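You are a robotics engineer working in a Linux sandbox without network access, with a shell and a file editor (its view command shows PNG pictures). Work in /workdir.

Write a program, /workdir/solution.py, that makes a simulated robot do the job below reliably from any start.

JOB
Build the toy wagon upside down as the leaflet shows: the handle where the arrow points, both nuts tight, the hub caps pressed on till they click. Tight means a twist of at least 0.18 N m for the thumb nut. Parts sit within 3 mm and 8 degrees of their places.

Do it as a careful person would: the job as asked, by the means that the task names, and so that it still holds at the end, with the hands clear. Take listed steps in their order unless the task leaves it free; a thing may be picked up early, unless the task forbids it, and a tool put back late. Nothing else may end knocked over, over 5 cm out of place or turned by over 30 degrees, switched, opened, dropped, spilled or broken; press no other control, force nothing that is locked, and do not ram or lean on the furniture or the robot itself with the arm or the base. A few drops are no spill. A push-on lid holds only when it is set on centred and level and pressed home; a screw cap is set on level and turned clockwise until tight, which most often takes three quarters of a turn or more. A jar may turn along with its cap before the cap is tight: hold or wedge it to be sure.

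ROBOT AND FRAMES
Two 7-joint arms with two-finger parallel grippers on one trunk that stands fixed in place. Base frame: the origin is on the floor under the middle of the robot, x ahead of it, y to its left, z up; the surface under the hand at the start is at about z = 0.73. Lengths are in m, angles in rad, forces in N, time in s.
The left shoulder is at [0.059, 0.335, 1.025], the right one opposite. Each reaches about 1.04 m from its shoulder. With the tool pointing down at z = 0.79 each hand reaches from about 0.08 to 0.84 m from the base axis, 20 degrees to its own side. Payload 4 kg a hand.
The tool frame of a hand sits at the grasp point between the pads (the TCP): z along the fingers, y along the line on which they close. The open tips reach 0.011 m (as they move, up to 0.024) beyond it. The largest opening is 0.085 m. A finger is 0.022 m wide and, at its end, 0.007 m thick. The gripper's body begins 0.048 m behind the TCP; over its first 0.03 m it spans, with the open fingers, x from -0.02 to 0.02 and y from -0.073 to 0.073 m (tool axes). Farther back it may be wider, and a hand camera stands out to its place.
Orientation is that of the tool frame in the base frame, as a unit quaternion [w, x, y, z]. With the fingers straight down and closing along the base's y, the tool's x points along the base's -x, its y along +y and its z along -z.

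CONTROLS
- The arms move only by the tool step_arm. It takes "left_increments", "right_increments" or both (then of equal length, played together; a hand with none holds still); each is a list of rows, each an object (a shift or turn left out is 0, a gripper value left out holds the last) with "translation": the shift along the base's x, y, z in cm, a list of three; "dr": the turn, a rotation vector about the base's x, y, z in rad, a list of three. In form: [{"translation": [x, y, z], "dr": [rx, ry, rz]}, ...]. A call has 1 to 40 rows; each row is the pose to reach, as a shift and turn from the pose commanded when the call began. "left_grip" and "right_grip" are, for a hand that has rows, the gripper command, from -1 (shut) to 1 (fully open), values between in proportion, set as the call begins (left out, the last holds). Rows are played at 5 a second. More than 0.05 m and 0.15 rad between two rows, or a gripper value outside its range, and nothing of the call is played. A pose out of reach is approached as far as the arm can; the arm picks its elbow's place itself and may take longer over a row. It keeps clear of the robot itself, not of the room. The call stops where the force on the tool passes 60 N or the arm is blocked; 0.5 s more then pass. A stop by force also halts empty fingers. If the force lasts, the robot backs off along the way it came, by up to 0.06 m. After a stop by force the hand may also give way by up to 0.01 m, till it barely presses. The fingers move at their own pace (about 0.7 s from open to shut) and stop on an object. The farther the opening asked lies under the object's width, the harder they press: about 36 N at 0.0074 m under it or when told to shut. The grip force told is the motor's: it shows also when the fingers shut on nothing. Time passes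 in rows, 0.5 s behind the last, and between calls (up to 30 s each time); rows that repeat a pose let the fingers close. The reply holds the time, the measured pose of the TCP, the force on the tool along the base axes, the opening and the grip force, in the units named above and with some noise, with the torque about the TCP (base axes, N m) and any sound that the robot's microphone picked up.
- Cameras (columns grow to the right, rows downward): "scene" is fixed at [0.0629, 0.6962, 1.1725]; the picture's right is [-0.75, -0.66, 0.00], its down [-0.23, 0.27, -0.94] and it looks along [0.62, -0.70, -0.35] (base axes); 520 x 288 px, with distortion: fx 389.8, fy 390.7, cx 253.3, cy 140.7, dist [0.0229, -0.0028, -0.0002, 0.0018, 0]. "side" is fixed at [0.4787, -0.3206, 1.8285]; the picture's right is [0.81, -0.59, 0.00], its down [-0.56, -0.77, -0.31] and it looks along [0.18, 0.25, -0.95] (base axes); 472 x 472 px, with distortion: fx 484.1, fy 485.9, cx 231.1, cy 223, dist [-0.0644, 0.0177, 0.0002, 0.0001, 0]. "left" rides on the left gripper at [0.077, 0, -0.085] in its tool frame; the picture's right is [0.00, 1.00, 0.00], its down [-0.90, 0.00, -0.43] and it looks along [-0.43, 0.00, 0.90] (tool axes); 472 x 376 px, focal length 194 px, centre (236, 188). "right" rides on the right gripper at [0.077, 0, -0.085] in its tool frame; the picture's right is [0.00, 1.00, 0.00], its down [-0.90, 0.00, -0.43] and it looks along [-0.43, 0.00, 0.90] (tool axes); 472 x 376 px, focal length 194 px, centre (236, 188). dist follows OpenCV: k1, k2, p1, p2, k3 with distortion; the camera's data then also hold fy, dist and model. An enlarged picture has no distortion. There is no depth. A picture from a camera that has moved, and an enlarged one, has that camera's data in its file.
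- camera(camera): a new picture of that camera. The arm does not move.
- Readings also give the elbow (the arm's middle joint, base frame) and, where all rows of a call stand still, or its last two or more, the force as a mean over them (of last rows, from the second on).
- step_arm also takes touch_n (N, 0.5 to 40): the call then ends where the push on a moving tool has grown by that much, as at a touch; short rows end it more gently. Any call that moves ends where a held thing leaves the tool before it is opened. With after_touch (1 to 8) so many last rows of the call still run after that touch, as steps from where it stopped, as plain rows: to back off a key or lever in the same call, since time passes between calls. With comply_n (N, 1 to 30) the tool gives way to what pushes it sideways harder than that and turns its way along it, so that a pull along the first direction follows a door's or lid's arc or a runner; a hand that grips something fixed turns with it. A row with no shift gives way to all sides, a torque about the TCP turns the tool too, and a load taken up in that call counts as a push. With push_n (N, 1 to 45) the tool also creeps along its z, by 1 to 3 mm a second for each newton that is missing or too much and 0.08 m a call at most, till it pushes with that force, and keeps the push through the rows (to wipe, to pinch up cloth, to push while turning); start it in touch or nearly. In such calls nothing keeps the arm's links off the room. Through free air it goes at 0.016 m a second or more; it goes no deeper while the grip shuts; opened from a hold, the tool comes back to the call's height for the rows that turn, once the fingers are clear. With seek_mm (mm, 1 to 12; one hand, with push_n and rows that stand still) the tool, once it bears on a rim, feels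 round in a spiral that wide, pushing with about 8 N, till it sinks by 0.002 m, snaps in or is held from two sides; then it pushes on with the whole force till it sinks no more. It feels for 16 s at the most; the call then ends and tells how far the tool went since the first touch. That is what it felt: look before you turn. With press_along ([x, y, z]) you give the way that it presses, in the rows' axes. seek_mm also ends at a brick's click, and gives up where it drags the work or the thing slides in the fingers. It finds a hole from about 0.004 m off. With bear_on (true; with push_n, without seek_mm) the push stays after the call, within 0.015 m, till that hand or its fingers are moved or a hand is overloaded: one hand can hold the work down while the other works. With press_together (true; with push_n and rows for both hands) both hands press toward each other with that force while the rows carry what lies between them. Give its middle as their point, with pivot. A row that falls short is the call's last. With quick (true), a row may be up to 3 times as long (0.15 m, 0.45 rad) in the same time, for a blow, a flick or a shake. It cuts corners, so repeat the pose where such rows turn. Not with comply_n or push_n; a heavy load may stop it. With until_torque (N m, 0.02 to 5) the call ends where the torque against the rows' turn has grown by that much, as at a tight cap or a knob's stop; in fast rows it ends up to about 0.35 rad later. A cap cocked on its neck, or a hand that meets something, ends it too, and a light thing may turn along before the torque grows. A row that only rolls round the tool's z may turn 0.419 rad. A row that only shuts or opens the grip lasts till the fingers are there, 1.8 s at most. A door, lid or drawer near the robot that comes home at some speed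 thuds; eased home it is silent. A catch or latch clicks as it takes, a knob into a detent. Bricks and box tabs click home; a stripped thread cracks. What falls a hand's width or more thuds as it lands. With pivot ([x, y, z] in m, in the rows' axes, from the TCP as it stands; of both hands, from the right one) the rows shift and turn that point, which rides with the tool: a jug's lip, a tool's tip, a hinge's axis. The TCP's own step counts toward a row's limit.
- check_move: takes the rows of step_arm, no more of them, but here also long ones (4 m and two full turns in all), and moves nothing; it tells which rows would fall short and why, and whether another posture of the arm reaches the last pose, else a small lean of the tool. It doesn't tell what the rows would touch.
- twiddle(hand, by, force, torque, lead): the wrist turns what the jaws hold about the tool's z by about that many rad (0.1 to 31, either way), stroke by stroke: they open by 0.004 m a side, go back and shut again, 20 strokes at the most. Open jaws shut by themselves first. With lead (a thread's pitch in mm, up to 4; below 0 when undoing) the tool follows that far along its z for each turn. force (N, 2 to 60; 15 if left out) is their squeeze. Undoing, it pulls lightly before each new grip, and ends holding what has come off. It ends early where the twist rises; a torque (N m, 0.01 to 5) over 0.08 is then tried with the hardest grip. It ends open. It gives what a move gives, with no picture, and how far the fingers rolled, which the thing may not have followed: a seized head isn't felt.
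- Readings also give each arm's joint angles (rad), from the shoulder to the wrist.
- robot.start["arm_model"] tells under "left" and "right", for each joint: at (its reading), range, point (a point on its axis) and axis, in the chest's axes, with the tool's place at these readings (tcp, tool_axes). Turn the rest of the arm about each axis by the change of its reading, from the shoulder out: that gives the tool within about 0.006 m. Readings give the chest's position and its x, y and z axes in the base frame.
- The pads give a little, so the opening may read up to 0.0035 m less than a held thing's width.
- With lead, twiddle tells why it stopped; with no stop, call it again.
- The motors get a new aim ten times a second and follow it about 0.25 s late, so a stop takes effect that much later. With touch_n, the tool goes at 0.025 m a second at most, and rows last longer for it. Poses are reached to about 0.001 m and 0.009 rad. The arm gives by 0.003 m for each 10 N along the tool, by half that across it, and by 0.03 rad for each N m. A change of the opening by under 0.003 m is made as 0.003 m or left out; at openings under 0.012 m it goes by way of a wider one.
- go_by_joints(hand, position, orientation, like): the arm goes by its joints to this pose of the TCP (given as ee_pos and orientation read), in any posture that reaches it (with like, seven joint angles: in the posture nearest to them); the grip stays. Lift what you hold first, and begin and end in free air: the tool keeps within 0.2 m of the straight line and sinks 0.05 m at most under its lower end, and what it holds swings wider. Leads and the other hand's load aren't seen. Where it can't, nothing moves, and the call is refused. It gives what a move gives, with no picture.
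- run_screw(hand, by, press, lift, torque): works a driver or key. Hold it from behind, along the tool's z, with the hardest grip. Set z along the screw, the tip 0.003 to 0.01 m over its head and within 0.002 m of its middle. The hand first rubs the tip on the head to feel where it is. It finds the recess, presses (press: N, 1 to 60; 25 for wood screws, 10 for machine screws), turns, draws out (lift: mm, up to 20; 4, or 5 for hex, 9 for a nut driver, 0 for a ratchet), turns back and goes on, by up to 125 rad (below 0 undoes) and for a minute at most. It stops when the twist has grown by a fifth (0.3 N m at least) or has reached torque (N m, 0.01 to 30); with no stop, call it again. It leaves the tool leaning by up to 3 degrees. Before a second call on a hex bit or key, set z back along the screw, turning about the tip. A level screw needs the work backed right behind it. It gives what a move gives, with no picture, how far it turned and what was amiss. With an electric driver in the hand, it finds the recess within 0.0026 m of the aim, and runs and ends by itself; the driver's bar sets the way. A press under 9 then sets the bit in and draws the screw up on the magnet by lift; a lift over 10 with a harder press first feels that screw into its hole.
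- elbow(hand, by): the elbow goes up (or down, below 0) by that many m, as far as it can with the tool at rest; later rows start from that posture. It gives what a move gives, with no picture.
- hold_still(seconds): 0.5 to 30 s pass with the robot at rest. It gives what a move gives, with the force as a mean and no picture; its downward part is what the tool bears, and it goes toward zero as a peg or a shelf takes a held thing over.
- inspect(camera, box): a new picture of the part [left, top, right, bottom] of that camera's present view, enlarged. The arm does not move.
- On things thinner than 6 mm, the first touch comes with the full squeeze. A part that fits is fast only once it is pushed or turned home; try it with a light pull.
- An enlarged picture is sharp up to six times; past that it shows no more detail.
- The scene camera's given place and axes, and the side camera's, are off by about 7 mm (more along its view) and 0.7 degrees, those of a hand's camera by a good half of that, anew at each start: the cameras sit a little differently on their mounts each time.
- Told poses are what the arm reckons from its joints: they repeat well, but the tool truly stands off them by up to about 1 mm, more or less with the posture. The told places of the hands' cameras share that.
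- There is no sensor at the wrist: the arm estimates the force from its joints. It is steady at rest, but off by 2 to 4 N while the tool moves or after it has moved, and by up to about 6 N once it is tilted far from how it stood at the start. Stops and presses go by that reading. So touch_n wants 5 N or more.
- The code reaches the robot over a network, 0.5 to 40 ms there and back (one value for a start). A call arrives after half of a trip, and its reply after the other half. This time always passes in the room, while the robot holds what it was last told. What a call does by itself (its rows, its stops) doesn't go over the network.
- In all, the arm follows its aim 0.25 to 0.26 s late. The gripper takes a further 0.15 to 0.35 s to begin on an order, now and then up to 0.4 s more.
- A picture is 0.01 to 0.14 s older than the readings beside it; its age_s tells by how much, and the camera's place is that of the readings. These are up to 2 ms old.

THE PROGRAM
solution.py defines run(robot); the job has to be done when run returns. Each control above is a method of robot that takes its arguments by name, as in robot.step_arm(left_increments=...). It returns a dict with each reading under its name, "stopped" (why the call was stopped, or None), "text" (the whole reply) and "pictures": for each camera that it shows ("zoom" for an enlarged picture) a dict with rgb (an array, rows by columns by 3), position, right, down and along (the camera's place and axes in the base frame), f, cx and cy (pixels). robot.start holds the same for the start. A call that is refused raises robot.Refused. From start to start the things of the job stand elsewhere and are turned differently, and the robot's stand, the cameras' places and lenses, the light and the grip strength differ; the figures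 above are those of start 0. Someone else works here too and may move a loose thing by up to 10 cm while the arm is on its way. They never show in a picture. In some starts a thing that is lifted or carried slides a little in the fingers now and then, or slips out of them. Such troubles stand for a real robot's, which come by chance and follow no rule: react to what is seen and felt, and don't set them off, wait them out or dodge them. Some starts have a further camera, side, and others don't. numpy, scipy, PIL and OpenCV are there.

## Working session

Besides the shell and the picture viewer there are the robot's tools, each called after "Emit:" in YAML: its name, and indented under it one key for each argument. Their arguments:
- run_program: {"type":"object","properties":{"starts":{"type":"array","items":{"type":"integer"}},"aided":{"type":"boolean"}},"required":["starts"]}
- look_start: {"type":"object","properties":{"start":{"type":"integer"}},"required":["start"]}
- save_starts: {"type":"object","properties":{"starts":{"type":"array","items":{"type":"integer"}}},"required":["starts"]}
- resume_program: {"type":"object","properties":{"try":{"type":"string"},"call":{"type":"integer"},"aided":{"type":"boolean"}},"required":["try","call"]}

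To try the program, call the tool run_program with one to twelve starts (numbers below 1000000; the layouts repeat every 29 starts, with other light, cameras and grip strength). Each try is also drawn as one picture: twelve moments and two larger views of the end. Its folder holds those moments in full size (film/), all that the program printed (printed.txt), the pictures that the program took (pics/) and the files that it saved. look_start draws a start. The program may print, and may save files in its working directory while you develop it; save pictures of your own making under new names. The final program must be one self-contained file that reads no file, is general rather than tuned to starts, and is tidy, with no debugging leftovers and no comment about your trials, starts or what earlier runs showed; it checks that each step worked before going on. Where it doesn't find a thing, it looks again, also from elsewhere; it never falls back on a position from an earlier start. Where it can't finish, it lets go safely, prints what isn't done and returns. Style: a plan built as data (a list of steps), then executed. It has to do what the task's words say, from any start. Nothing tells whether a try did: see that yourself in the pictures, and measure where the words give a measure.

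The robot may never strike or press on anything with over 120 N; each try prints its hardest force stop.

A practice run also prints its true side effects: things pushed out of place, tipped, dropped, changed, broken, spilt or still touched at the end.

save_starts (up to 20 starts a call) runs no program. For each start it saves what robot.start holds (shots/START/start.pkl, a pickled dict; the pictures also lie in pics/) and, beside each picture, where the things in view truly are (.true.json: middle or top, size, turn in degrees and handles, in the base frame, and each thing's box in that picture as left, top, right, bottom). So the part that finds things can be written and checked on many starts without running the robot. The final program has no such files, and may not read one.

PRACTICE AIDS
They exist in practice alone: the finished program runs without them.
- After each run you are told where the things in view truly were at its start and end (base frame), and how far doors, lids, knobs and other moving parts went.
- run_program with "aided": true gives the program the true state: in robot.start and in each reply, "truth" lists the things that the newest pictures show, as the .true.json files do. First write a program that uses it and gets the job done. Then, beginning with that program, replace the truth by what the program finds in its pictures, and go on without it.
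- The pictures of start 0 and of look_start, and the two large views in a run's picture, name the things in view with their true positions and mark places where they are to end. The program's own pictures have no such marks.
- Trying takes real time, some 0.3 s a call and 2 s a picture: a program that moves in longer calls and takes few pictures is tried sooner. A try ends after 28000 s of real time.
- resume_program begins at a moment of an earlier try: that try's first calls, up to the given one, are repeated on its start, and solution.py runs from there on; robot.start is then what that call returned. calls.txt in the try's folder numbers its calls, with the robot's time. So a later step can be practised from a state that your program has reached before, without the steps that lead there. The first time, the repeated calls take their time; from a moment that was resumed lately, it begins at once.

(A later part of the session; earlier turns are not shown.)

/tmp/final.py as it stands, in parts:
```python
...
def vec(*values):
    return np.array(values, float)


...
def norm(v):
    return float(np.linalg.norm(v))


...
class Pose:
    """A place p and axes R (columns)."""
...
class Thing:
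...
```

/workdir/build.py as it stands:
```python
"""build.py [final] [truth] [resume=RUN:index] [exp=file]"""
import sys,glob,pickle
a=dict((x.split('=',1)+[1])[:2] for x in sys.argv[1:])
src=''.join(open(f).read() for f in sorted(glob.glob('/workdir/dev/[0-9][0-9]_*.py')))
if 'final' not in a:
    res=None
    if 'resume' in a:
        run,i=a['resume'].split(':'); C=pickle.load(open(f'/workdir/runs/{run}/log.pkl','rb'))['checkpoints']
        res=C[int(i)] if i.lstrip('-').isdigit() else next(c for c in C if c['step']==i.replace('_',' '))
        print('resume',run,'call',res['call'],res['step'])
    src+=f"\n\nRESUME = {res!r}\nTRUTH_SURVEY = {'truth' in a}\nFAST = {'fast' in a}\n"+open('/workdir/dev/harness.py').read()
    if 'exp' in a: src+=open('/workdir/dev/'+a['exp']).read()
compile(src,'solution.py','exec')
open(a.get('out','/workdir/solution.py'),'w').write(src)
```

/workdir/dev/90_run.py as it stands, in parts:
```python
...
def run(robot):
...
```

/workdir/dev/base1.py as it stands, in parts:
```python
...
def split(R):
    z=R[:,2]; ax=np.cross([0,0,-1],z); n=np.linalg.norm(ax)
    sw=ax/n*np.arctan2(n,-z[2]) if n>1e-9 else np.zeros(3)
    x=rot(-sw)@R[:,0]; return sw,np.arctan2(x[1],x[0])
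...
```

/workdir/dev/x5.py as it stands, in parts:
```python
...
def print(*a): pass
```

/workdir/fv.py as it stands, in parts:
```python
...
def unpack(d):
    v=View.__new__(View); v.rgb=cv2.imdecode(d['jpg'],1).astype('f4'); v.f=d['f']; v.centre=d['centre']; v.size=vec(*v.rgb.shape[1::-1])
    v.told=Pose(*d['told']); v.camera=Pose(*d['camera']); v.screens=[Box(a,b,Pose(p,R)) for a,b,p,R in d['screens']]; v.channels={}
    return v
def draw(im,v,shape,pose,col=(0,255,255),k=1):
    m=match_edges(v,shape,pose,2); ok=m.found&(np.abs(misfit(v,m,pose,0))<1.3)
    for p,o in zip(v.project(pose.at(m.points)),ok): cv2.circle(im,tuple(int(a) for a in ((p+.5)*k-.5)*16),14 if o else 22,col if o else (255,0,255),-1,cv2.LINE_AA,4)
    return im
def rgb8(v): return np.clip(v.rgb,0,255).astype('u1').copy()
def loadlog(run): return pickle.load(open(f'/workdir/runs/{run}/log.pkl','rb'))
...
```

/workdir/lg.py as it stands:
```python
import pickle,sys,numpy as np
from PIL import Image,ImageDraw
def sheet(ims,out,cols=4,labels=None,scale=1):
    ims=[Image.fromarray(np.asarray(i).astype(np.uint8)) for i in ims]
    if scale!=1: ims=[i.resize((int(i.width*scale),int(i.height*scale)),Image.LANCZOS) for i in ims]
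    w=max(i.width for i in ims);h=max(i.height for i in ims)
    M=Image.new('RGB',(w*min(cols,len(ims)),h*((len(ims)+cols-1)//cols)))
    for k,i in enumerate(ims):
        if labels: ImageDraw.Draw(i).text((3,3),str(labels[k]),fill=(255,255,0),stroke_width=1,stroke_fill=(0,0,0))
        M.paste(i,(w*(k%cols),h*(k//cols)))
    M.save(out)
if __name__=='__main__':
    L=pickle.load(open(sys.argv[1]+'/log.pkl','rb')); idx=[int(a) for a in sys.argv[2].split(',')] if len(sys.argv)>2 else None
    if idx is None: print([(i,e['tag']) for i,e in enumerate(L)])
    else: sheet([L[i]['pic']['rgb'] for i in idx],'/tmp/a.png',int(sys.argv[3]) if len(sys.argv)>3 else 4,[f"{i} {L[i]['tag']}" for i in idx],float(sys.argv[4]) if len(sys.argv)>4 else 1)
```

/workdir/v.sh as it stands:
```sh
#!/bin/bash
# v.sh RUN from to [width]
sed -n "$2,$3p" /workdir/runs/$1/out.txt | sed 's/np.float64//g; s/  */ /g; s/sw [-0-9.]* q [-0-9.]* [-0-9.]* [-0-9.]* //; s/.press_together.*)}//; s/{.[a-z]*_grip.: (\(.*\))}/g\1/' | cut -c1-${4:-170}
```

Emit:
run_program:
  starts: [148,149,150,151,152,153,154,155,156,157,158,159]
  aided: true

```text
start 148: the program ran to its end; ended at 1749 s after 1116 calls; force stops 0; side effects: none; picture: runs/032_start148/film.png
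truly, at the start (base frame, m): wagon bed middle [0.675, -0.025, 0.778], turned -78.0 degrees; axle beam middle [0.522, 0.243, 0.747], turned -98.0 degrees; wagon wheel middle [0.706, 0.256, 0.764], turned -161.0 degrees; wagon wheel middle [0.727, 0.193, 0.764], turned -161.0 degrees; thick washer middle [0.846, -0.208, 0.74], turned -101.0 degrees; axle beam middle [0.546, -0.293, 0.747], turned -86.0 degrees; wagon wheel middle [0.74, -0.181, 0.764], turned -3.0 degrees; wagon wheel middle [0.737, -0.247, 0.764], turned -3.0 degrees; thick washer middle [0.836, -0.257, 0.74], turned -101.0 degrees; wagon handle middle [0.824, 0.281, 0.736], turned -3.0 degrees; hub cap middle [0.594, 0.089, 0.739], turned -52.0 degrees; hub cap middle [0.573, 0.232, 0.739], turned -64.0 degrees; thumb nut middle [0.596, -0.382, 0.737], turned -113.0 degrees; hub cap middle [0.623, -0.206, 0.739], turned -72.0 degrees; hub cap middle [0.564, -0.16, 0.739], turned -120.0 degrees; thumb nut middle [0.808, -0.327, 0.737], turned -72.0 degrees
truly, at the end (base frame, m): wagon bed middle [0.603, -0.016, 0.778], turned -91.0 degrees; axle beam middle [0.532, -0.016, 0.787], turned -90.0 degrees; wagon wheel middle [0.673, 0.056, 0.787], turned 179.0 degrees; wagon wheel middle [0.533, 0.057, 0.787], turned 180.0 degrees; thick washer middle [0.532, -0.016, 0.802], turned -66.0 degrees; axle beam middle [0.672, -0.017, 0.787], turned -91.0 degrees; wagon wheel middle [0.532, -0.089, 0.787], turned 0.0 degrees; wagon wheel middle [0.671, -0.09, 0.787], turned 0.0 degrees; thick washer middle [0.673, -0.016, 0.816], turned -73.0 degrees; wagon handle middle [0.743, -0.02, 0.798], turned -93.0 degrees; hub cap middle [0.533, 0.077, 0.788], turned 180.0 degrees; hub cap middle [0.671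, -0.11, 0.788], turned -1.0 degrees; thumb nut middle [0.533, -0.015, 0.817], turned -36.0 degrees; hub cap middle [0.532, -0.109, 0.788], turned 180.0 degrees; hub cap middle [0.673, 0.076, 0.788], turned 180.0 degrees; thumb nut middle [0.678, -0.065, 0.807], turned -47.0 degrees

start 149: the program ran to its end; ended at 1530 s after 1003 calls; force stops 0; side effects: tw hub3 on the floor; picture: runs/032_start149/film.png
truly, at the start (base frame, m): wagon bed middle [0.68, -0.023, 0.778], turned -128.0 degrees; axle beam middle [0.526, 0.283, 0.747], turned -89.0 degrees; wagon wheel middle [0.744, 0.224, 0.764], turned 166.0 degrees; wagon wheel middle [0.728, 0.16, 0.764], turned 166.0 degrees; thick washer middle [0.84, -0.247, 0.74], turned -85.0 degrees; axle beam middle [0.516, -0.26, 0.747], turned -84.0 degrees; wagon wheel middle [0.706, -0.21, 0.764], turned 8.0 degrees; wagon wheel middle [0.715, -0.275, 0.764], turned 8.0 degrees; thick washer middle [0.844, -0.297, 0.74], turned -85.0 degrees; wagon handle middle [0.829, 0.196, 0.736], turned 1.0 degrees; hub cap middle [0.652, 0.209, 0.739], turned -95.0 degrees; hub cap middle [0.638, 0.31, 0.739], turned -94.0 degrees; thumb nut middle [0.655, -0.397, 0.737], turned -105.0 degrees; hub cap middle [0.624, -0.178, 0.739], turned -56.0 degrees; hub cap middle [0.645, -0.292, 0.739], turned -109.0 degrees; thumb nut middle [0.781, -0.325, 0.737], turned -74.0 degrees
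truly, at the end (base frame, m): wagon bed middle [0.602, -0.014, 0.778], turned -93.0 degrees; axle beam middle [0.671, -0.018, 0.787], turned -93.0 degrees; wagon wheel middle [0.675, 0.055, 0.787], turned -3.0 degrees; wagon wheel middle [0.536, 0.063, 0.787], turned 177.0 degrees; thick washer middle [0.532, -0.01, 0.802], turned -11.0 degrees; axle beam middle [0.532, -0.01, 0.787], turned -93.0 degrees; wagon wheel middle [0.528, -0.083, 0.787], turned -3.0 degrees; wagon wheel middle [0.667, -0.091, 0.787], turned -3.0 degrees; thick washer middle [0.672, -0.017, 0.816], turned -58.0 degrees; wagon handle middle [0.742, -0.022, 0.798], turned -94.0 degrees; hub cap middle [0.676, 0.075, 0.788], turned -3.0 degrees; hub cap middle [0.537, 0.083, 0.788], turned -3.0 degrees; thumb nut middle [0.532, -0.01, 0.817], turned 30.0 degrees; hub cap middle [0.666, -0.111, 0.788], turned -3.0 degrees; hub cap middle [0.262, -0.473, 0.011], turned -39.0 degrees; thumb nut middle [0.672, -0.017, 0.829], turned 3.0 degrees

start 150: the program ran to its end; ended at 1641 s after 1228 calls; force stops 0; side effects: none; picture: runs/032_start150/film.png
truly, at the start (base frame, m): wagon bed middle [0.671, 0.016, 0.778], turned -124.0 degrees; axle beam middle [0.542, 0.237, 0.747], turned -100.0 degrees; wagon wheel middle [0.739, 0.251, 0.764], turned 164.0 degrees; wagon wheel middle [0.72, 0.188, 0.764], turned 164.0 degrees; thick washer middle [0.932, -0.169, 0.74], turned -105.0 degrees; axle beam middle [0.573, -0.307, 0.747], turned -108.0 degrees; wagon wheel middle [0.736, -0.19, 0.764], turned 1.0 degrees; wagon wheel middle [0.737, -0.256, 0.764], turned 1.0 degrees; thick washer middle [0.919, -0.217, 0.74], turned -105.0 degrees; wagon handle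 middle [0.897, 0.232, 0.736], turned -3.0 degrees; hub cap middle [0.654, 0.186, 0.739], turned -89.0 degrees; hub cap middle [0.598, 0.225, 0.739], turned -122.0 degrees; thumb nut middle [0.643, -0.359, 0.737], turned -76.0 degrees; hub cap middle [0.741, -0.128, 0.739], turned -89.0 degrees; hub cap middle [0.59, -0.162, 0.739], turned -89.0 degrees; thumb nut middle [0.791, -0.339, 0.737], turned -120.0 degrees
truly, at the end (base frame, m): wagon bed middle [0.604, -0.019, 0.778], turned -94.0 degrees; axle beam middle [0.534, -0.015, 0.787], turned -94.0 degrees; wagon wheel middle [0.678, 0.05, 0.787], turned -4.0 degrees; wagon wheel middle [0.539, 0.058, 0.787], turned -4.0 degrees; thick washer middle [0.534, -0.015, 0.802], turned 0.0 degrees; axle beam middle [0.674, -0.023, 0.787], turned -94.0 degrees; wagon wheel middle [0.529, -0.088, 0.787], turned 176.0 degrees; wagon wheel middle [0.669, -0.096, 0.787], turned -4.0 degrees; thick washer middle [0.674, -0.023, 0.816], turned -57.0 degrees; wagon handle middle [0.745, -0.028, 0.798], turned -94.0 degrees; hub cap middle [0.68, 0.07, 0.788], turned -4.0 degrees; hub cap middle [0.54, 0.078, 0.788], turned -4.0 degrees; thumb nut middle [0.534, -0.014, 0.817], turned 0.0 degrees; hub cap middle [0.765, -0.086, 0.741], turned 115.0 degrees; hub cap middle [0.528, -0.108, 0.788], turned -4.0 degrees; thumb nut middle [0.722, -0.105, 0.743], turned 57.0 degrees

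start 151: the program ran to its end; ended at 1829 s after 1325 calls; force stops 0; side effects: none; picture: runs/032_start151/film.png
truly, at the start (base frame, m): wagon bed middle [0.647, -0.034, 0.778], turned -87.0 degrees; axle beam middle [0.53, 0.186, 0.747], turned -76.0 degrees; wagon wheel middle [0.707, 0.235, 0.764], turned 176.0 degrees; wagon wheel middle [0.703, 0.169, 0.764], turned 176.0 degrees; thick washer middle [0.822, -0.168, 0.74], turned -97.0 degrees; axle beam middle [0.553, -0.265, 0.747], turned -103.0 degrees; wagon wheel middle [0.724, -0.218, 0.764], turned 18.0 degrees; wagon wheel middle [0.745, -0.281, 0.764], turned 18.0 degrees; thick washer middle [0.816, -0.218, 0.74], turned -97.0 degrees; wagon handle middle [0.8, 0.16, 0.736], turned 4.0 degrees; hub cap middle [0.604, 0.089, 0.739], turned -85.0 degrees; hub cap middle [0.756, 0.306, 0.739], turned -78.0 degrees; thumb nut middle [0.608, -0.367, 0.737], turned -104.0 degrees; hub cap middle [0.682, -0.15, 0.739], turned -104.0 degrees; hub cap middle [0.523, -0.149, 0.739], turned -60.0 degrees; thumb nut middle [0.674, -0.401, 0.737], turned -58.0 degrees
truly, at the end (base frame, m):

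start 152: the program ran to its end; ended at 250 s after 187 calls; force stops 0; side effects: none; picture: runs/032_start152/film.png
truly, at the start (base frame, m): wagon bed middle [0.644, 0.032, 0.778], turned -115.0 degrees; axle beam middle [0.567, 0.225, 0.747], turned -114.0 degrees; wagon wheel middle [0.723, 0.249, 0.764], turned -167.0 degrees; wagon wheel middle [0.738, 0.185, 0.764], turned -167.0 degrees; thick washer middle [0.805, -0.158, 0.74], turned -81.0 degrees; axle beam middle [0.587, -0.175, 0.747], turned -89.0 degrees; wagon wheel middle [0.728, -0.129, 0.764], turned -16.0 degrees; wagon wheel middle [0.71, -0.193, 0.764], turned -16.0 degrees; thick washer middle [0.813, -0.208, 0.74], turned -81.0 degrees; wagon handle middle [0.848, 0.102, 0.736], turned 3.0 degrees; hub cap middle [0.634, 0.222, 0.739], turned -80.0 degrees; hub cap middle [0.634, 0.267, 0.739], turned -114.0 degrees; thumb nut middle [0.602, -0.324, 0.737], turned -92.0 degrees; hub cap middle [0.648, -0.12, 0.739], turned -83.0 degrees; hub cap middle [0.655, -0.283, 0.739], turned -93.0 degrees; thumb nut middle [0.706, -0.266, 0.737], turned -94.0 degrees
truly, at the end (base frame, m): wagon bed middle [0.59, -0.055, 0.778], turned -79.0 degrees; axle beam middle [0.5, 0.028, 0.768], turned -96.0 degrees; wagon wheel middle [0.723, 0.249, 0.764], turned -167.0 degrees; wagon wheel middle [0.738, 0.185, 0.764], turned -167.0 degrees; thick washer middle [0.805, -0.158, 0.74], turned -81.0 degrees; axle beam middle [0.741, -0.349, 0.747], turned -120.0 degrees; wagon wheel middle [0.728, -0.129, 0.764], turned -16.0 degrees; wagon wheel middle [0.71, -0.193, 0.764], turned -16.0 degrees; thick washer middle [0.813, -0.208, 0.74], turned -81.0 degrees; wagon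 handle middle [0.848, 0.102, 0.736], turned 3.0 degrees; hub cap middle [0.634, 0.222, 0.739], turned -80.0 degrees; hub cap middle [0.634, 0.267, 0.739], turned -114.0 degrees; thumb nut middle [0.602, -0.324, 0.737], turned -92.0 degrees; hub cap middle [0.621, -0.17, 0.739], turned -83.0 degrees; hub cap middle [0.655, -0.283, 0.739], turned -93.0 degrees; thumb nut middle [0.706, -0.266, 0.737], turned -94.0 degrees

start 153: the program ran to its end; ended at 1303 s after 812 calls; force stops 0; side effects: none; picture: runs/032_start153/film.png
truly, at the start (base frame, m): wagon bed middle [0.645, -0.02, 0.778], turned -96.0 degrees; axle beam middle [0.584, 0.152, 0.747], turned -112.0 degrees; wagon wheel middle [0.731, 0.24, 0.764], turned -177.0 degrees; wagon wheel middle [0.735, 0.174, 0.764], turned -177.0 degrees; thick washer middle [0.865, -0.196, 0.74], turned -71.0 degrees; axle beam middle [0.561, -0.243, 0.747], turned -93.0 degrees; wagon wheel middle [0.742, -0.227, 0.764], turned -31.0 degrees; wagon wheel middle [0.708, -0.284, 0.764], turned -31.0 degrees; thick washer middle [0.881, -0.243, 0.74], turned -71.0 degrees; wagon handle middle [0.861, 0.111, 0.736], turned 13.0 degrees; hub cap middle [0.763, 0.101, 0.739], turned -114.0 degrees; hub cap middle [0.576, 0.297, 0.739], turned -115.0 degrees; thumb nut middle [0.613, -0.367, 0.737], turned -121.0 degrees; hub cap middle [0.713, -0.159, 0.739], turned -95.0 degrees; hub cap middle [0.629, -0.24, 0.739], turned -58.0 degrees; thumb nut middle [0.709, -0.39, 0.737], turned -82.0 degrees
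truly, at the end (base frame, m):

start 154: the program ran to its end; ended at 1651 s after 1196 calls; force stops 0; side effects: none; picture: runs/032_start154/film.png
truly, at the start (base frame, m): wagon bed middle [0.643, 0.004, 0.778], turned -91.0 degrees; axle beam middle [0.595, 0.241, 0.747], turned -82.0 degrees; wagon wheel middle [0.713, 0.274, 0.764], turned -174.0 degrees; wagon wheel middle [0.72, 0.208, 0.764], turned -174.0 degrees; thick washer middle [0.827, -0.076, 0.74], turned -124.0 degrees; axle beam middle [0.535, -0.249, 0.747], turned -97.0 degrees; wagon wheel middle [0.733, -0.195, 0.764], turned 3.0 degrees; wagon wheel middle [0.736, -0.261, 0.764], turned 3.0 degrees; thick washer middle [0.799, -0.117, 0.74], turned -124.0 degrees; wagon handle middle [0.832, 0.272, 0.736], turned 20.0 degrees; hub cap middle [0.71, 0.105, 0.739], turned -121.0 degrees; hub cap middle [0.656, 0.138, 0.739], turned -108.0 degrees; thumb nut middle [0.594, -0.254, 0.737], turned -58.0 degrees; hub cap middle [0.597, -0.154, 0.739], turned -68.0 degrees; hub cap middle [0.609, -0.308, 0.739], turned -84.0 degrees; thumb nut middle [0.608, -0.396, 0.737], turned -115.0 degrees
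truly, at the end (base frame, m): wagon bed middle [0.603, -0.01, 0.778], turned -89.0 degrees; axle beam middle [0.533, -0.012, 0.787], turned -89.0 degrees; wagon wheel middle [0.671, 0.064, 0.787], turned 122.0 degrees; wagon wheel middle [0.531, 0.062, 0.787], turned 2.0 degrees; thick washer middle [0.673, -0.008, 0.816], turned -123.0 degrees; axle beam middle [0.672, -0.009, 0.787], turned -89.0 degrees; wagon wheel middle [0.535, -0.085, 0.787], turned 1.0 degrees; wagon wheel middle [0.674, -0.082, 0.787], turned 1.0 degrees; thick washer middle [0.533, -0.012, 0.802], turned -102.0 degrees; wagon handle middle [0.744, -0.007, 0.798], turned -89.0 degrees; hub cap middle [0.671, 0.084, 0.788], turned -179.0 degrees; hub cap middle [0.53, 0.081, 0.788], turned 1.0 degrees; thumb nut middle [0.536, -0.038, 0.81], turned 2.0 degrees; hub cap middle [0.674, -0.102, 0.788], turned 1.0 degrees; hub cap middle [0.535, -0.104, 0.788], turned -178.0 degrees; thumb nut middle [0.533, -0.011, 0.817], turned -35.0 degrees

start 155: the program ran to its end; ended at 830 s after 523 calls; force stops 0; side effects: tw hub2 on the floor; picture: runs/032_start155/film.png
truly, at the start (base frame, m): wagon bed middle [0.656, -0.041, 0.778], turned -107.0 degrees; axle beam middle [0.595, 0.302, 0.747], turned -83.0 degrees; wagon wheel middle [0.74, 0.319, 0.764], turned 173.0 degrees; wagon wheel middle [0.732, 0.253, 0.764], turned 173.0 degrees; thick washer middle [0.841, -0.182, 0.74], turned -62.0 degrees; axle beam middle [0.587, -0.254, 0.747], turned -85.0 degrees; wagon wheel middle [0.708, -0.203, 0.764], turned 4.0 degrees; wagon wheel middle [0.712, -0.269, 0.764], turned 4.0 degrees; thick washer middle [0.864, -0.226, 0.74], turned -62.0 degrees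; wagon handle middle [0.869, 0.158, 0.736], turned 33.0 degrees; hub cap middle [0.635, 0.148, 0.739], turned -60.0 degrees; hub cap middle [0.644, 0.257, 0.739], turned -95.0 degrees; thumb nut middle [0.652, -0.37, 0.737], turned -98.0 degrees; hub cap middle [0.53, -0.167, 0.739], turned -66.0 degrees; hub cap middle [0.649, -0.253, 0.739], turned -70.0 degrees; thumb nut middle [0.792, -0.342, 0.737], turned -119.0 degrees
truly, at the end (base frame, m): wagon bed middle [0.6, -0.018, 0.778], turned -95.0 degrees; axle beam middle [0.53, -0.013, 0.787], turned -95.0 degrees; wagon wheel middle [0.74, 0.319, 0.764], turned 173.0 degrees; wagon wheel middle [0.536, 0.06, 0.787], turned 176.0 degrees; thick washer middle [0.53, -0.013, 0.802], turned 59.0 degrees; axle beam middle [0.596, -0.204, 0.747], turned -90.0 degrees; wagon wheel middle [0.524, -0.086, 0.787], turned -5.0 degrees; wagon wheel middle [0.712, -0.269, 0.764], turned 4.0 degrees; thick washer middle [0.864, -0.226, 0.74], turned -62.0 degrees; wagon handle middle [0.869, 0.158, 0.736], turned 33.0 degrees; hub cap middle [0.537, 0.079, 0.788], turned 175.0 degrees; hub cap middle [0.644, 0.257, 0.739], turned -95.0 degrees; thumb nut middle [0.53, -0.013, 0.817], turned -23.0 degrees; hub cap middle [0.28, -0.295, 0.009], turned -121.0 degrees; hub cap middle [0.522, -0.106, 0.788], turned 175.0 degrees; thumb nut middle [0.792, -0.342, 0.737], turned -119.0 degrees

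start 156: the program ran to its end; ended at 1493 s after 1275 calls; force stops 0; side effects: none; picture: runs/032_start156/film.png
truly, at the start (base frame, m): wagon bed middle [0.682, -0.03, 0.778], turned -90.0 degrees; axle beam middle [0.541, 0.161, 0.747], turned -105.0 degrees; wagon wheel middle [0.703, 0.209, 0.764], turned -176.0 degrees; wagon wheel middle [0.707, 0.144, 0.764], turned -176.0 degrees; thick washer middle [0.857, -0.075, 0.74], turned -82.0 degrees; axle beam middle [0.524, -0.247, 0.747], turned -100.0 degrees; wagon wheel middle [0.747, -0.185, 0.764], turned 0.0 degrees; wagon wheel middle [0.747, -0.251, 0.764], turned 0.0 degrees; thick washer middle [0.864, -0.124, 0.74], turned -82.0 degrees; wagon handle middle [0.822, 0.269, 0.736], turned -7.0 degrees; hub cap middle [0.604, 0.149, 0.739], turned -108.0 degrees; hub cap middle [0.673, 0.297, 0.739], turned -83.0 degrees; thumb nut middle [0.583, -0.306, 0.737], turned -110.0 degrees; hub cap middle [0.666, -0.217, 0.739], turned -119.0 degrees; hub cap middle [0.667, -0.175, 0.739], turned -90.0 degrees; thumb nut middle [0.833, -0.369, 0.737], turned -99.0 degrees
truly, at the end (base frame, m): wagon bed middle [0.6, -0.015, 0.778], turned -89.0 degrees; axle beam middle [0.67, -0.015, 0.787], turned -89.0 degrees; wagon wheel middle [0.669, 0.058, 0.787], turned 1.0 degrees; wagon wheel middle [0.53, 0.057, 0.787], turned -179.0 degrees; thick washer middle [0.531, -0.016, 0.802], turned -16.0 degrees; axle beam middle [0.53, -0.016, 0.787], turned -89.0 degrees; wagon wheel middle [0.531, -0.089, 0.787], turned -179.0 degrees; wagon wheel middle [0.67, -0.088, 0.787], turned -179.0 degrees; thick washer middle [0.679, -0.056, 0.802], turned -62.0 degrees; wagon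 handle middle [0.741, -0.015, 0.798], turned -91.0 degrees; hub cap middle [0.676, 0.014, 0.811], turned 62.0 degrees; hub cap middle [0.53, 0.077, 0.788], turned 0.0 degrees; thumb nut middle [0.53, -0.016, 0.817], turned -55.0 degrees; hub cap middle [0.669, 0.078, 0.788], turned 1.0 degrees; hub cap middle [0.531, -0.109, 0.788], turned -147.0 degrees; thumb nut middle [0.833, -0.369, 0.737], turned -99.0 degrees

start 157: the program ran to its end; ended at 1659 s after 1251 calls; force stops 0; side effects: none; picture: runs/032_start157/film.png
truly, at the start (base frame, m): wagon bed middle [0.669, 0.021, 0.778], turned -117.0 degrees; axle beam middle [0.602, 0.283, 0.747], turned -86.0 degrees; wagon wheel middle [0.72, 0.325, 0.764], turned 176.0 degrees; wagon wheel middle [0.716, 0.259, 0.764], turned 176.0 degrees; thick washer middle [0.867, -0.177, 0.74], turned -107.0 degrees; axle beam middle [0.548, -0.273, 0.747], turned -98.0 degrees; wagon wheel middle [0.737, -0.225, 0.764], turned 8.0 degrees; wagon wheel middle [0.747, -0.29, 0.764], turned 8.0 degrees; thick washer middle [0.852, -0.225, 0.74], turned -107.0 degrees; wagon handle middle [0.847, 0.252, 0.736], turned 28.0 degrees; hub cap middle [0.697, 0.179, 0.739], turned -124.0 degrees; hub cap middle [0.539, 0.201, 0.739], turned -113.0 degrees; thumb nut middle [0.627, -0.361, 0.737], turned -104.0 degrees; hub cap middle [0.581, -0.158, 0.739], turned -125.0 degrees; hub cap middle [0.52, -0.172, 0.739], turned -106.0 degrees; thumb nut middle [0.682, -0.382, 0.737], turned -57.0 degrees
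truly, at the end (base frame, m): wagon bed middle [0.602, -0.016, 0.778], turned -91.0 degrees; axle beam middle [0.672, -0.018, 0.787], turned -91.0 degrees; wagon wheel middle [0.673, 0.055, 0.787], turned -180.0 degrees; wagon wheel middle [0.533, 0.057, 0.787], turned 180.0 degrees; thick washer middle [0.673, -0.017, 0.816], turned -152.0 degrees; axle beam middle [0.532, -0.016, 0.787], turned -90.0 degrees; wagon wheel middle [0.532, -0.089, 0.787], turned 0.0 degrees; wagon wheel middle [0.671, -0.091, 0.787], turned -1.0 degrees; thick washer middle [0.532, -0.016, 0.802], turned -54.0 degrees; wagon handle middle [0.743, -0.019, 0.798], turned -92.0 degrees; hub cap middle [0.533, 0.077, 0.788], turned 0.0 degrees; hub cap middle [0.673, 0.075, 0.788], turned 179.0 degrees; thumb nut middle [0.532, -0.015, 0.817], turned -24.0 degrees; hub cap middle [0.671, -0.111, 0.788], turned 179.0 degrees; hub cap middle [0.532, -0.109, 0.788], turned 0.0 degrees; thumb nut middle [0.652, 0.064, 0.743], turned -133.0 degrees

start 158: the program ran to its end; ended at 1305 s after 795 calls; force stops 0; side effects: none; picture: runs/032_start158/film.png
truly, at the start (base frame, m): wagon bed middle [0.647, -0.026, 0.778], turned -120.0 degrees; axle beam middle [0.58, 0.264, 0.747], turned -101.0 degrees; wagon wheel middle [0.744, 0.205, 0.764], turned 174.0 degrees; wagon wheel middle [0.737, 0.14, 0.764], turned 174.0 degrees; thick washer middle [0.879, -0.209, 0.74], turned -103.0 degrees; axle beam middle [0.563, -0.268, 0.747], turned -104.0 degrees; wagon wheel middle [0.72, -0.204, 0.764], turned -4.0 degrees; wagon wheel middle [0.715, -0.27, 0.764], turned -4.0 degrees; thick washer middle [0.868, -0.257, 0.74], turned -103.0 degrees; wagon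 handle middle [0.891, 0.133, 0.736], turned -20.0 degrees; hub cap middle [0.646, 0.207, 0.739], turned -62.0 degrees; hub cap middle [0.606, 0.158, 0.739], turned -121.0 degrees; thumb nut middle [0.624, -0.346, 0.737], turned -81.0 degrees; hub cap middle [0.579, -0.164, 0.739], turned -102.0 degrees; hub cap middle [0.637, -0.288, 0.739], turned -97.0 degrees; thumb nut middle [0.733, -0.38, 0.737], turned -68.0 degrees
truly, at the end (base frame, m): wagon bed middle [0.599, -0.013, 0.778], turned -89.0 degrees; axle beam middle [0.669, -0.012, 0.787], turned -89.0 degrees; wagon wheel middle [0.667, 0.061, 0.787], turned 1.0 degrees; wagon wheel middle [0.529, 0.058, 0.787], turned -180.0 degrees; thick washer middle [0.529, -0.015, 0.802], turned 34.0 degrees; axle beam middle [0.529, -0.015, 0.787], turned -90.0 degrees; wagon wheel middle [0.53, -0.088, 0.787], turned 0.0 degrees; wagon wheel middle [0.67, -0.087, 0.787], turned 1.0 degrees; thick washer middle [0.67, -0.012, 0.816], turned -59.0 degrees; wagon handle middle [0.74, -0.013, 0.798], turned -91.0 degrees; hub cap middle [0.529, 0.078, 0.788], turned -180.0 degrees; hub cap middle [0.667, 0.081, 0.788], turned -179.0 degrees; thumb nut middle [0.529, -0.015, 0.817], turned 91.0 degrees; hub cap middle [0.53, -0.108, 0.788], turned 0.0 degrees; hub cap middle [0.67, -0.105, 0.788], turned -179.0 degrees; thumb nut middle [0.669, -0.012, 0.829], turned -28.0 degrees

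start 159: the program ran to its end; ended at 1738 s after 1276 calls; force stops 0; side effects: none; picture: runs/032_start159/film.png
truly, at the start (base frame, m): wagon bed middle [0.644, -0.009, 0.778], turned -57.0 degrees; axle beam middle [0.535, 0.269, 0.747], turned -101.0 degrees; wagon wheel middle [0.72, 0.213, 0.764], turned -174.0 degrees; wagon wheel middle [0.727, 0.148, 0.764], turned -174.0 degrees; thick washer middle [0.85, -0.153, 0.74], turned -75.0 degrees; axle beam middle [0.571, -0.23, 0.747], turned -95.0 degrees; wagon wheel middle [0.733, -0.222, 0.764], turned 2.0 degrees; wagon wheel middle [0.735, -0.288, 0.764], turned 2.0 degrees; thick washer middle [0.863, -0.201, 0.74], turned -75.0 degrees; wagon handle middle [0.829, 0.28, 0.736], turned 3.0 degrees; hub cap middle [0.622, 0.227, 0.739], turned -122.0 degrees; hub cap middle [0.68, 0.307, 0.739], turned -73.0 degrees; thumb nut middle [0.576, -0.379, 0.737], turned -79.0 degrees; hub cap middle [0.663, -0.191, 0.739], turned -69.0 degrees; hub cap middle [0.624, -0.301, 0.739], turned -104.0 degrees; thumb nut middle [0.651, -0.406, 0.737], turned -113.0 degrees
truly, at the end (base frame, m):
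```

```bash
cd /workdir && python build.py final && cat > dr.py <<'E'
import glob,re,sys
for f in sorted(glob.glob(f'/workdir/runs/{sys.argv[1]}_*/out.txt')):
    L=open(f).read().split('\n'); print('==',f[-11:-8],[l for l in L if l.startswith('END')][0].split('calls')[1], [l[:100] for l in L if 'Error' in l])
    cur=None; out=[]; step=None
    for i,l in enumerate(L):
        l=re.sub(' +',' ',l)
        if l.startswith('fit_part'):
            s=l.split(' [')[0][9:]
            if s!=step: cur=None
            step=s
        if not l.startswith('TROUBLE'): continue
        if cur is None: cur=[f'{i+1} {step}:']; out.append(cur)
        t=l[8:]
        if 'INJECTED' in t: t='DROP'+t.split(' at ')[1]
        elif 'LIES' in t or 'slipped' in t and cur[-1].startswith('DROP'): continue
        if t not in cur: cur.append(t)
    n=0
    for c in out:
        if len(c)>2 or not c[1].startswith('DROP'): print('  ',' | '.join(c)[:330])
        else: n+=1
    print('   clean',n)
E
python dr.py 032
```

```text
== 148  1116 cpu 287 real 3491 []
   144 front beam: | DROP[ 545.7 -294.1 854. ] | pick the beam is not where it was seen
   433 front nut: | DROP[665.5 -5.7 868.4] | fit_part no nut is in sight | fit_part no hand can take the nut | GAVE UP front nut
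   clean 4
== 149  1003 cpu 256 real 2968 []
   677 rear right cap: | DROP[ 594.9 -176. 783.3] | pick the cap lies otherwise than it seemed | GAVE UP rear right cap
   clean 5
== 150  1228 cpu 299 real 3226 []
   362 front nut: | DROP[675.5 -61.4 861.4] | pick the nut is not where it was seen | fit_part no nut is in sight | GAVE UP front nut
   898 front left cap: | pick the fingers met something on the way to the cap
   1035 front right cap: | pick the fingers met something on the way to the cap | DROP[ 742.2 -138.6 817.7] | fit_part no hand can take the cap | GAVE UP front right cap
   clean 4
== 151  1325 cpu 347 real 3336 []
   281 front washer: | DROP[668.2 -20.7 864.3] | fit_part no hand can take the washer | GAVE UP front washer
   405 rear nut: | DROP[535.1 -41.2 850.4] | pick the nut lies otherwise than it seemed | pick the nut is not where it was seen
   clean 4
== 152  187 cpu 98 real 591 []
   111 rear beam: | DROP[528.2 -13.7 860.6] | slide_bed no hand can take the bed by a bolt | GAVE UP rear beam | GAVE UP front beam
   clean 0
== 153  812 cpu 206 real 2526 []
   96 rear beam: | pick the beam is not where it was seen
   371 front nut: | pick the nut lies otherwise than it seemed | GAVE UP front nut
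   clean 6
== 154  1196 cpu 235 real 3211 []
   311 rear nut: | DROP[528.7 -13. 855.8] | line_up the nut sits askew in the fingers
   435 front nut: | fit_part no nut is in sight | GAVE UP front nut
   clean 5
== 155  523 cpu 178 real 1694 []
   147 front beam: | pick the beam lies otherwise than it seemed | pick the beam is not where it was seen | GAVE UP front beam
   clean 4
== 156  1275 cpu 322 real 3108 []
   325 front washer: | fit_part no washer is in sight | GAVE UP front washer
   1131 front right cap: | DROP[623.8 -83.3 930. ] | fit_part no cap is in sight | GAVE UP front right cap
   clean 5
== 157  1251 cpu 253 real 3203 []
   272 front washer: | pick the fingers did not close on the washer
   345 front nut: | DROP[667.4 -14.8 866.5] | pick the nut is not where it was seen | fit_part no nut is in sight | GAVE UP front nut
   clean 5
== 158  795 cpu 189 real 2679 []
   clean 6
== 159  1276 cpu 282 real 3220 []
   440 front nut: | line_up the nut sits askew in the fingers | pick the nut is not where it was seen | fit_part no nut is in sight | GAVE UP front nut
   clean 6
```

```bash
cd /workdir && for s in 151 153 154 155 156 159 150 149 148; do echo "== $s"; grep -n "INJECTED\|LIES" runs/032_start$s/out.txt | sed 's/TROUBLE //; s/  */ /g' | python -c "
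import sys,re
L=sys.stdin.read().split('\n')
for a,b in zip(L,L[1:]):
    if 'INJ' in a and 'LIES' in b:
        v=eval(b.split('LIES')[1]); k=a.split()[3]
        odd=[x for x in v if abs(x[1]-(90 if k=='wheel' else 0))>3 and not (k=='cap' and abs(x[0][2]-.788)<.002) or k in('nut','washer') and x[0][2]>.75]
        if odd: print(a.replace('INJECTED drop of ',''),odd)
"; done; ./v.sh 032_start155 92 175 150 | grep -v "^ #"
```

```text
== 151
199:handle at [710.3 -22. 867.2] [((0.739, -0.024, 0.813), 8)]
281:washer at [668.2 -20.7 864.3] [((0.528, -0.016, 0.802), 0), ((0.695, -0.056, 0.772), 0)]
== 153
316:nut at [527.8 -3.7 855.8] [((0.582, -0.082, 0.737), 180)]
== 154
311:nut at [528.7 -13. 855.8] [((0.533, -0.025, 0.814), 18)]
798:cap at [ 572.7 -156.9 784.7] [((0.57, -0.185, 0.741), 90)]
982:cap at [ 698.8 -307.2 781.3] [((0.659, -0.377, 0.741), 88)]
== 155
102:beam at [528.4 -14.3 861.1] [((0.59, -0.142, 0.763), 162)]
449:cap at [ 500.3 -183.8 798.4] [((0.28, -0.295, 0.009), 180)]
== 156
87:beam at [541.9 161.3 854.5] [((0.525, 0.161, 0.742), 90)]
226:washer at [565.1 -37.7 847.1] [((0.674, -0.063, 0.802), 0)]
941:cap at [587.1 148.7 782.5] [((0.581, 0.159, 0.741), 88)]
1131:cap at [623.8 -83.3 930. ] [((0.676, 0.014, 0.811), 15)]
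== 159
215:handle at [736.1 101.6 850.5] [((0.793, 0.237, 0.742), 4)]
365:nut at [529.2 -23.4 856.2] [((0.578, -0.102, 0.737), 180)]
== 150
172:handle at [710.1 -15.3 865.6] [((0.751, 0.025, 0.771), 27)]
242:washer at [529.9 -25.5 848.7] [((0.599, -0.04, 0.772), 0)]
362:nut at [675.5 -61.4 861.4] [((0.529, -0.014, 0.817), 0), ((0.722, -0.115, 0.743), 90)]
728:cap at [592.4 157.4 788.7] [((0.584, 0.211, 0.741), 89)]
1115:cap at [ 742.2 -138.6 817.7] [((0.765, -0.086, 0.741), 88)]
== 149
145:beam at [668.1 -13.8 872.1] [((0.62, 0.03, 0.782), 90)]
605:cap at [627.5 200. 782.1] [((0.637, 0.21, 0.741), 88)]
677:cap at [ 594.9 -176. 783.3] [((0.579, -0.231, 0.741), 88), ((0.637, 0.21, 0.741), 88)]
== 148
144:beam at [ 545.7 -294.1 854. ] [((0.533, -0.297, 0.742), 90)]
433:nut at [665.5 -5.7 868.4] [((0.528, -0.016, 0.817), 0), ((0.68, -0.06, 0.807), 0)]
740:wheel at [663.9 85.6 797.1] [((0.664, 0.09, 0.759), 83)]
873:cap at [ 552.8 -163.2 784.7] [((0.489, -0.192, 0.741), 88)]
947:cap at [627.5 174.7 788.7] [((0.489, -0.192, 0.741), 88), ((0.583, 0.194, 0.739), 180)]
 fit15 pick beam_edges sup 0.99 n 82 at [ 586.8 -254.2 730.3] d [-0.3 -0.2 0.2] dr [ 0. 0. -0.1]
line_up [#123 cpu 48 real 368]
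TROUBLE INJECTED drop of beam at [528.4 -14.3 861.1]
TROUBLE line_up the beam slipped out of the fingers
recover [#127 cpu 48 real 381]
survey [#129 cpu 48 real 386]
 ov14 x1 ids 4 bed [598.4 -19.3] -4.3 bias [-0.2 -0.1 0.1] ODD beam [ 589.3 -147.6 787.2] err 6 tilt 33/162 TILTED beam [ 589.3 -147.6 787.2] 33
TROUBLE LIES [((0.59, -0.142, 0.763), 162), ((0.595, 0.302, 0.747), 0)]
review [#135 cpu 57 real 414]
 exam0 rear beam on=False sup 0.00 n 131 off [0. 0. 0.] [0. 0. 0.]
fit_part rear beam [#137 cpu 57 real 418]
pick left beam [595.5 302.4 730. ] [-1.44, 0.74, -0.0] -> [528.6 -14. 770. ] [-1.65, 0.74, -0.0] score 0.13 [#137 cpu 58 real 418]
 fit16 pick beam_edges sup 1.00 n 90 at [595.8 302.6 730.4] d [0.3 0.2 0.4] dr [-0. 0. -0.]
line_up [#146 cpu 58 real 447]
 fit17 line_up bed_edges sup 1.00 n 112 at [598.8 -19.8 730. ] d [ 0.4 -0.5 0. ] dr [ 0. -0. 0.]
 fit18 check_load beam_edges sup 0.95 n 56 at [528.9 -15.2 827.1] d [ 0. -0.3 0.1] dr [ 0. 0. -0.]
 fit19 check_load beam_edges sup 0.95 n 56 at [528.9 -14.4 828.9] d [0.1 0.6 1.9] dr [ 1.5 -0.1 0.1]
survey [#156 cpu 58 real 483]
 ov16 x1 ids 2 bed [598.7 -19.4] -4.3 bias [ 0.1 -0.2 0.1] ODD beam [ 589.3 -147.6 787.2] err 6 tilt 33/162 TILTED beam [ 589.3 -147.6 787.2] 33
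review [#161 cpu 62 real 497]
 exam1 rear beam on=True sup 0.81 n 141 off [-0.2 -0.1 0.1] [-0. -0.2 0.2]
fit_part front beam [#163 cpu 63 real 503]
pick right beam [ 591.3 -139.7 774.6] [-1.8, -0.12, 0.01] -> [ 590. -260. 730.] [1.57, 0.45, -0.0] score 1.81 [#163 cpu 64 real 504]
 fit20 pick beam_edges sup 0.70 n 90 at [ 591.6 -137.7 765. ] d [ 0.4 2. -9.5] dr [1.5 2.1 0.2]
 id40 beam ok r s 1.00 sup 1.00/90 at [ 591.8 -138.5 751.6] tilt 0.31
TROUBLE pick the beam lies otherwise than it seemed
recover [#167 cpu 67 real 519]
survey [#169 cpu 68 real 530]
 ov18 x1 ids 2 bed [598.7 -19.5] -4.3 bias [ 0.1 -0. 0.1] ODD beam [ 590.9 -143. 765.9] err 1 tilt 18/162 TILTED beam [ 590.9 -143. 765.9] 18
review [#173 cpu 71 real 541]
 exam2 front beam on=False sup 0.03 n 156 off [ 0.1 -0. 25.5] [ 0.1 -0.2 2.5]
fit_part front beam [#175 cpu 72 real 545]
pick right beam [ 591.8 -138.5 751.6] [1.35, 0.76, 0.01] -> [ 590. -260. 730.] [1.57, 0.45, -0.0] score 1.81 [#175 cpu 73 real 547]
 fit21 pick beam_edges sup 0.89 n 90 at [ 591.6 -138.2 752. ] d [-0.2 0.3 0.4] dr [-0. 0.9 0.5]
set_down [#184 cpu 73 real 570]
 fit22 check_load beam_edges sup 0.84 n 55 at [ 590.2 -260.1 755. ] d [ 0.2 0.1 -0.1] dr [ 0. 0. -0.]
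 fit23 check_load beam_edges sup 0.91 n 53 at [ 590.1 -260.1 754.9] d [ 0.1 0.1 -0.2] dr [-0.2 0.1 -0. ]
survey [#191 cpu 73 real 593]
```

```bash
cd /workdir && cat fv.py li.py st.py | head -120
```

```text
"""fv.py RUN idx,idx|a-b [cols] [scale]: sheet of fits -> /tmp/a.png"""
import sys,glob,pickle
sys.path.insert(0,'/workdir')
exec(''.join(open(f).read() for f in sorted(glob.glob('/workdir/dev/[0-9][0-9]_*.py'))))
from lg import sheet
np.set_printoptions(precision=2,suppress=True,linewidth=200)
def unpack(d):
    v=View.__new__(View); v.rgb=cv2.imdecode(d['jpg'],1).astype('f4'); v.f=d['f']; v.centre=d['centre']; v.size=vec(*v.rgb.shape[1::-1])
    v.told=Pose(*d['told']); v.camera=Pose(*d['camera']); v.screens=[Box(a,b,Pose(p,R)) for a,b,p,R in d['screens']]; v.channels={}
    return v
def draw(im,v,shape,pose,col=(0,255,255),k=1):
    m=match_edges(v,shape,pose,2); ok=m.found&(np.abs(misfit(v,m,pose,0))<1.3)
    for p,o in zip(v.project(pose.at(m.points)),ok): cv2.circle(im,tuple(int(a) for a in ((p+.5)*k-.5)*16),14 if o else 22,col if o else (255,0,255),-1,cv2.LINE_AA,4)
    return im
def rgb8(v): return np.clip(v.rgb,0,255).astype('u1').copy()
def loadlog(run): return pickle.load(open(f'/workdir/runs/{run}/log.pkl','rb'))
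def idxs(s): return [i for p in s.split(',') for i in (range(int(p.split('-')[0]),int(p.split('-')[1])+1) if '-' in p else [int(p)])]
if __name__=='__main__':
    F=loadlog(sys.argv[1])['fits']; I=[i for i in idxs(sys.argv[2]) if i<len(F)]; ims=[]
    for i in I:
        v=unpack(F[i]['view']); ims.append(draw(rgb8(v),v,globals()[F[i]['shape']],Pose(*F[i]['pose'])))
    sheet(ims,'/tmp/a.png',int(sys.argv[3]) if len(sys.argv)>3 else 4,[f"{i} {F[i]['who']} {F[i]['support']:.2f}" for i in I],float(sys.argv[4]) if len(sys.argv)>4 else 1)
"""li.py: identify again on stored pictures"""
exec(open('so.py').read().split("#MAIN")[0])
import re
def again(run,line,kind):
    L=loadlog(run); txt=open(f'runs/{run}/out.txt').read().split('\n'); n=int(re.search(r'ov(\d+)',next(l for l in txt[line-1:] if ' ov' in l)).group(1))
    S=L['surveys'][n:n+2]; T=[t for s in S for t in s['truth']]; look=next(l for l in LOOKS if l.kind is kind)
    t=max((t for t in T if t['name'].endswith(kind.name) and abs(t['centre'][2]-.7875)>.002),key=lambda t:t['tilt'])
    e=next(e for e in L['ids'] if e['call']>S[0]['call'] and e['kind']==kind.name and norm((Thing(kind,Pose(*e['pose'])).middle-t['centre'])[:2])<.05)
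    k=int(e['view']['told'][0][1]<0)
    class Q:
        start=START
        def inspect(s,camera,box):
            v=unpack(S[k]['view'] if box[2]-box[0]>350 else e['view']); P=v.told
            return {'pictures':{'zoom':dict(rgb=v.rgb,f=v.f,cx=v.centre[0]+.5,cy=v.centre[1]+.5,position=P.p,right=P.x,down=P.y,along=P.z)}}
    cell=Cell(Q()); cell.readings=dict(START); arm=cell.arms[k]; s=S[k]
    q=Rotation.from_matrix(s['tool'][1]).as_quat(); cell.readings.update({arm.name+'_ee_pos':s['tool'][0],arm.name+'_orientation':[q[3],*q[:3]],arm.name+'_grip_width':s['opening']}); arm.mount=s['mount']
    cell.bed=next(x.pose for x in truth_things(T) if x.kind is BED); cell.fitted=[PLAN[i] for i in s['fitted']]
    view,masks=overview(arm); arm.gain=np.ones(3); seed=min(seeds(arm,view,masks[look.colour],look),key=lambda s:norm(on_ray(s,t['centre'][2])-t['centre']))
    t0=time.time(); r=identify(cell,seed,kind); im,lab,_=tile(LOG[-1])
    print(run,lab,'%.0fs'%(time.time()-t0),'true',t['centre'],t['yaw'],t['tilt'],r and (r.pose.at((kind.cloud.min(0)+kind.cloud.max(0))/2).round(3).tolist(),round(np.degrees(r.pose.yaw)),round(np.degrees(angle_between(r.pose.z,Z)))),
       sorted([(round(f[3].merit),round(f[3].support,2),round(np.degrees(angle_between(f[3].pose.z,Z)))) for f in LOG[-1]['fits']])[::-1][:7])
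    return im,run+' '+lab
C=[('027_start89',139,BEAM),('027_start90',131,BEAM),('027_start93',149,BEAM),('027_start95',147,BEAM),('027_start92',196,HANDLE),('027_start96',208,HANDLE),('027_start97',198,HANDLE),('027_start98',196,HANDLE),('027_start90',429,CAP)]
O=[again(*c) for c in C]; sheet([o[0] for o in O],'/tmp/a.png',3,[o[1] for o in O],1.1)
"""statistics of identify over all seeds"""
exec(open('so.py').read().split("#MAIN")[0])
ALL='all' in sys.argv
if ALL: missing=lambda cell,look:1
def job(i):
    del LOG[:]; cell=setup(*M[i]); globals()['LOOKOUTS']=[]; survey(cell); out=[]
    for e in LOG:
        k=e['kind']; v,shape,prior,f=next((x for x in e['fits'] if e['thing'] and x[3].pose is e['thing'].pose),None) or max(e['fits'],key=lambda x:x[3].merit)
        c=[o for o in cell.raw if o['name'].endswith(k.name)]; t=Thing(k,f.pose)
        mid=t.pose.at((k.cloud.min(0)+k.cloud.max(0))/2) if k is HANDLE else t.middle
        o=min(c,key=lambda o:norm(vec(*o['centre'])-mid)) if c else None
        out.append(dict(kind=k.name,m=i,ok=bool(e['thing']),err=1000*norm((vec(*o['centre'])-mid)[:2]) if o else 0,tt=o['tilt'] if o else 0,tilt=np.degrees(angle_between(f.pose.z,Z)),sup=f.support,n=f.count,
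             shown=f.count/sum(x.facing.sum() for x in shape(f.pose.local(v.camera.p))),s=e['seed'].strength,tile=tile(e),usual=e['fits'][0][3].support,askew=e['fits'][-1][3].support))
    if not ALL: print(i,M[i],report(cell).split('}')[0],cell.robot.n)
    return out
M=mosaics(); cv2.setNumThreads(1)
import multiprocessing as mp
I=[a for a in sys.argv[1:] if a[0].isdigit()]
with mp.Pool(2) as P: out=sum(P.map(job,idxs(I[0]) if I else range(len(M)),1),[])
pickle.dump(out,open('/tmp/st.pkl','wb'))
for k in ('bed','wheel','handle','beam','cap','rack','stand','nut','washer'):
    E=[e for e in out if e['kind']==k]; good=[e for e in E if e['ok'] and e['err']<8]
    print(k,len(good),'sup',np.percentile([e['sup'] for e in good],[0,10,50]),'shown',np.percentile([e['shown'] for e in good],[0,10,50]),'err',np.percentile([e['err'] for e in good],[50,90,100]))
    f=lambda e:'m%d %.2f/%.2f t%.0f/%.0f e%.0f'%(e['m'],e['sup'],e['shown'],e['tilt'],e['tt'],e['err'])
    for name,sel in (('FALSE',lambda e:e['ok'] and e['err']>=8),('REJ',lambda e:not e['ok'] and e['err']<8 and k not in('rack','stand')),('TILT',lambda e:e['ok'] and e['err']<8 and abs(e['tilt']-e['tt'])>7),('near',lambda e:not e['ok'] and e['err']>=8 and e['sup']>.66)):
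        if any(map(sel,E)): print('   ',name,'; '.join(f(e) for e in E if sel(e))[:600])
```

```bash
cd /workdir && cat > iv.py <<'E'
"""iv.py RUN:kind:x:y[:n] ... : identify pictures near a place"""
exec(open('/workdir/fv.py').read().split("if __name__")[0])
ims=[];labs=[]
for a in sys.argv[1:]:
    run,kind,x,y,*n=a.split(':'); L=loadlog(run); k=globals()[kind.upper()]
    E=[(i,e) for i,e in enumerate(L['ids']) if e['kind']==kind and norm(Thing(k,Pose(*e['pose'])).middle[:2]-vec(float(x),float(y))/1000)<.03]
    seen=[]
    for i,e in E:
        c=e['view']['told'][0]
        if any(norm(c-s)<.02 for s in seen) or len(seen)>=int((n or [2])[0]): continue
        seen.append(c); v=unpack(e['view']); P=Pose(*e['pose']); ims.append(draw(rgb8(v),v,k.edges,P)); labs.append(f"{run[-3:]} id{i} {e['ok']} {e['support']:.2f} z{P.p[2]*1000:.0f}")
sheet(ims,'/tmp/a.png',4,labs,.85)
E
python iv.py 032_start150:nut:722:-110 032_start157:nut:652:64 032_start153:nut:582:-82 032_start159:nut:578:-102 032_start148:nut:680:-60 032_start154:nut:536:-38
```

```text
(no output)
```

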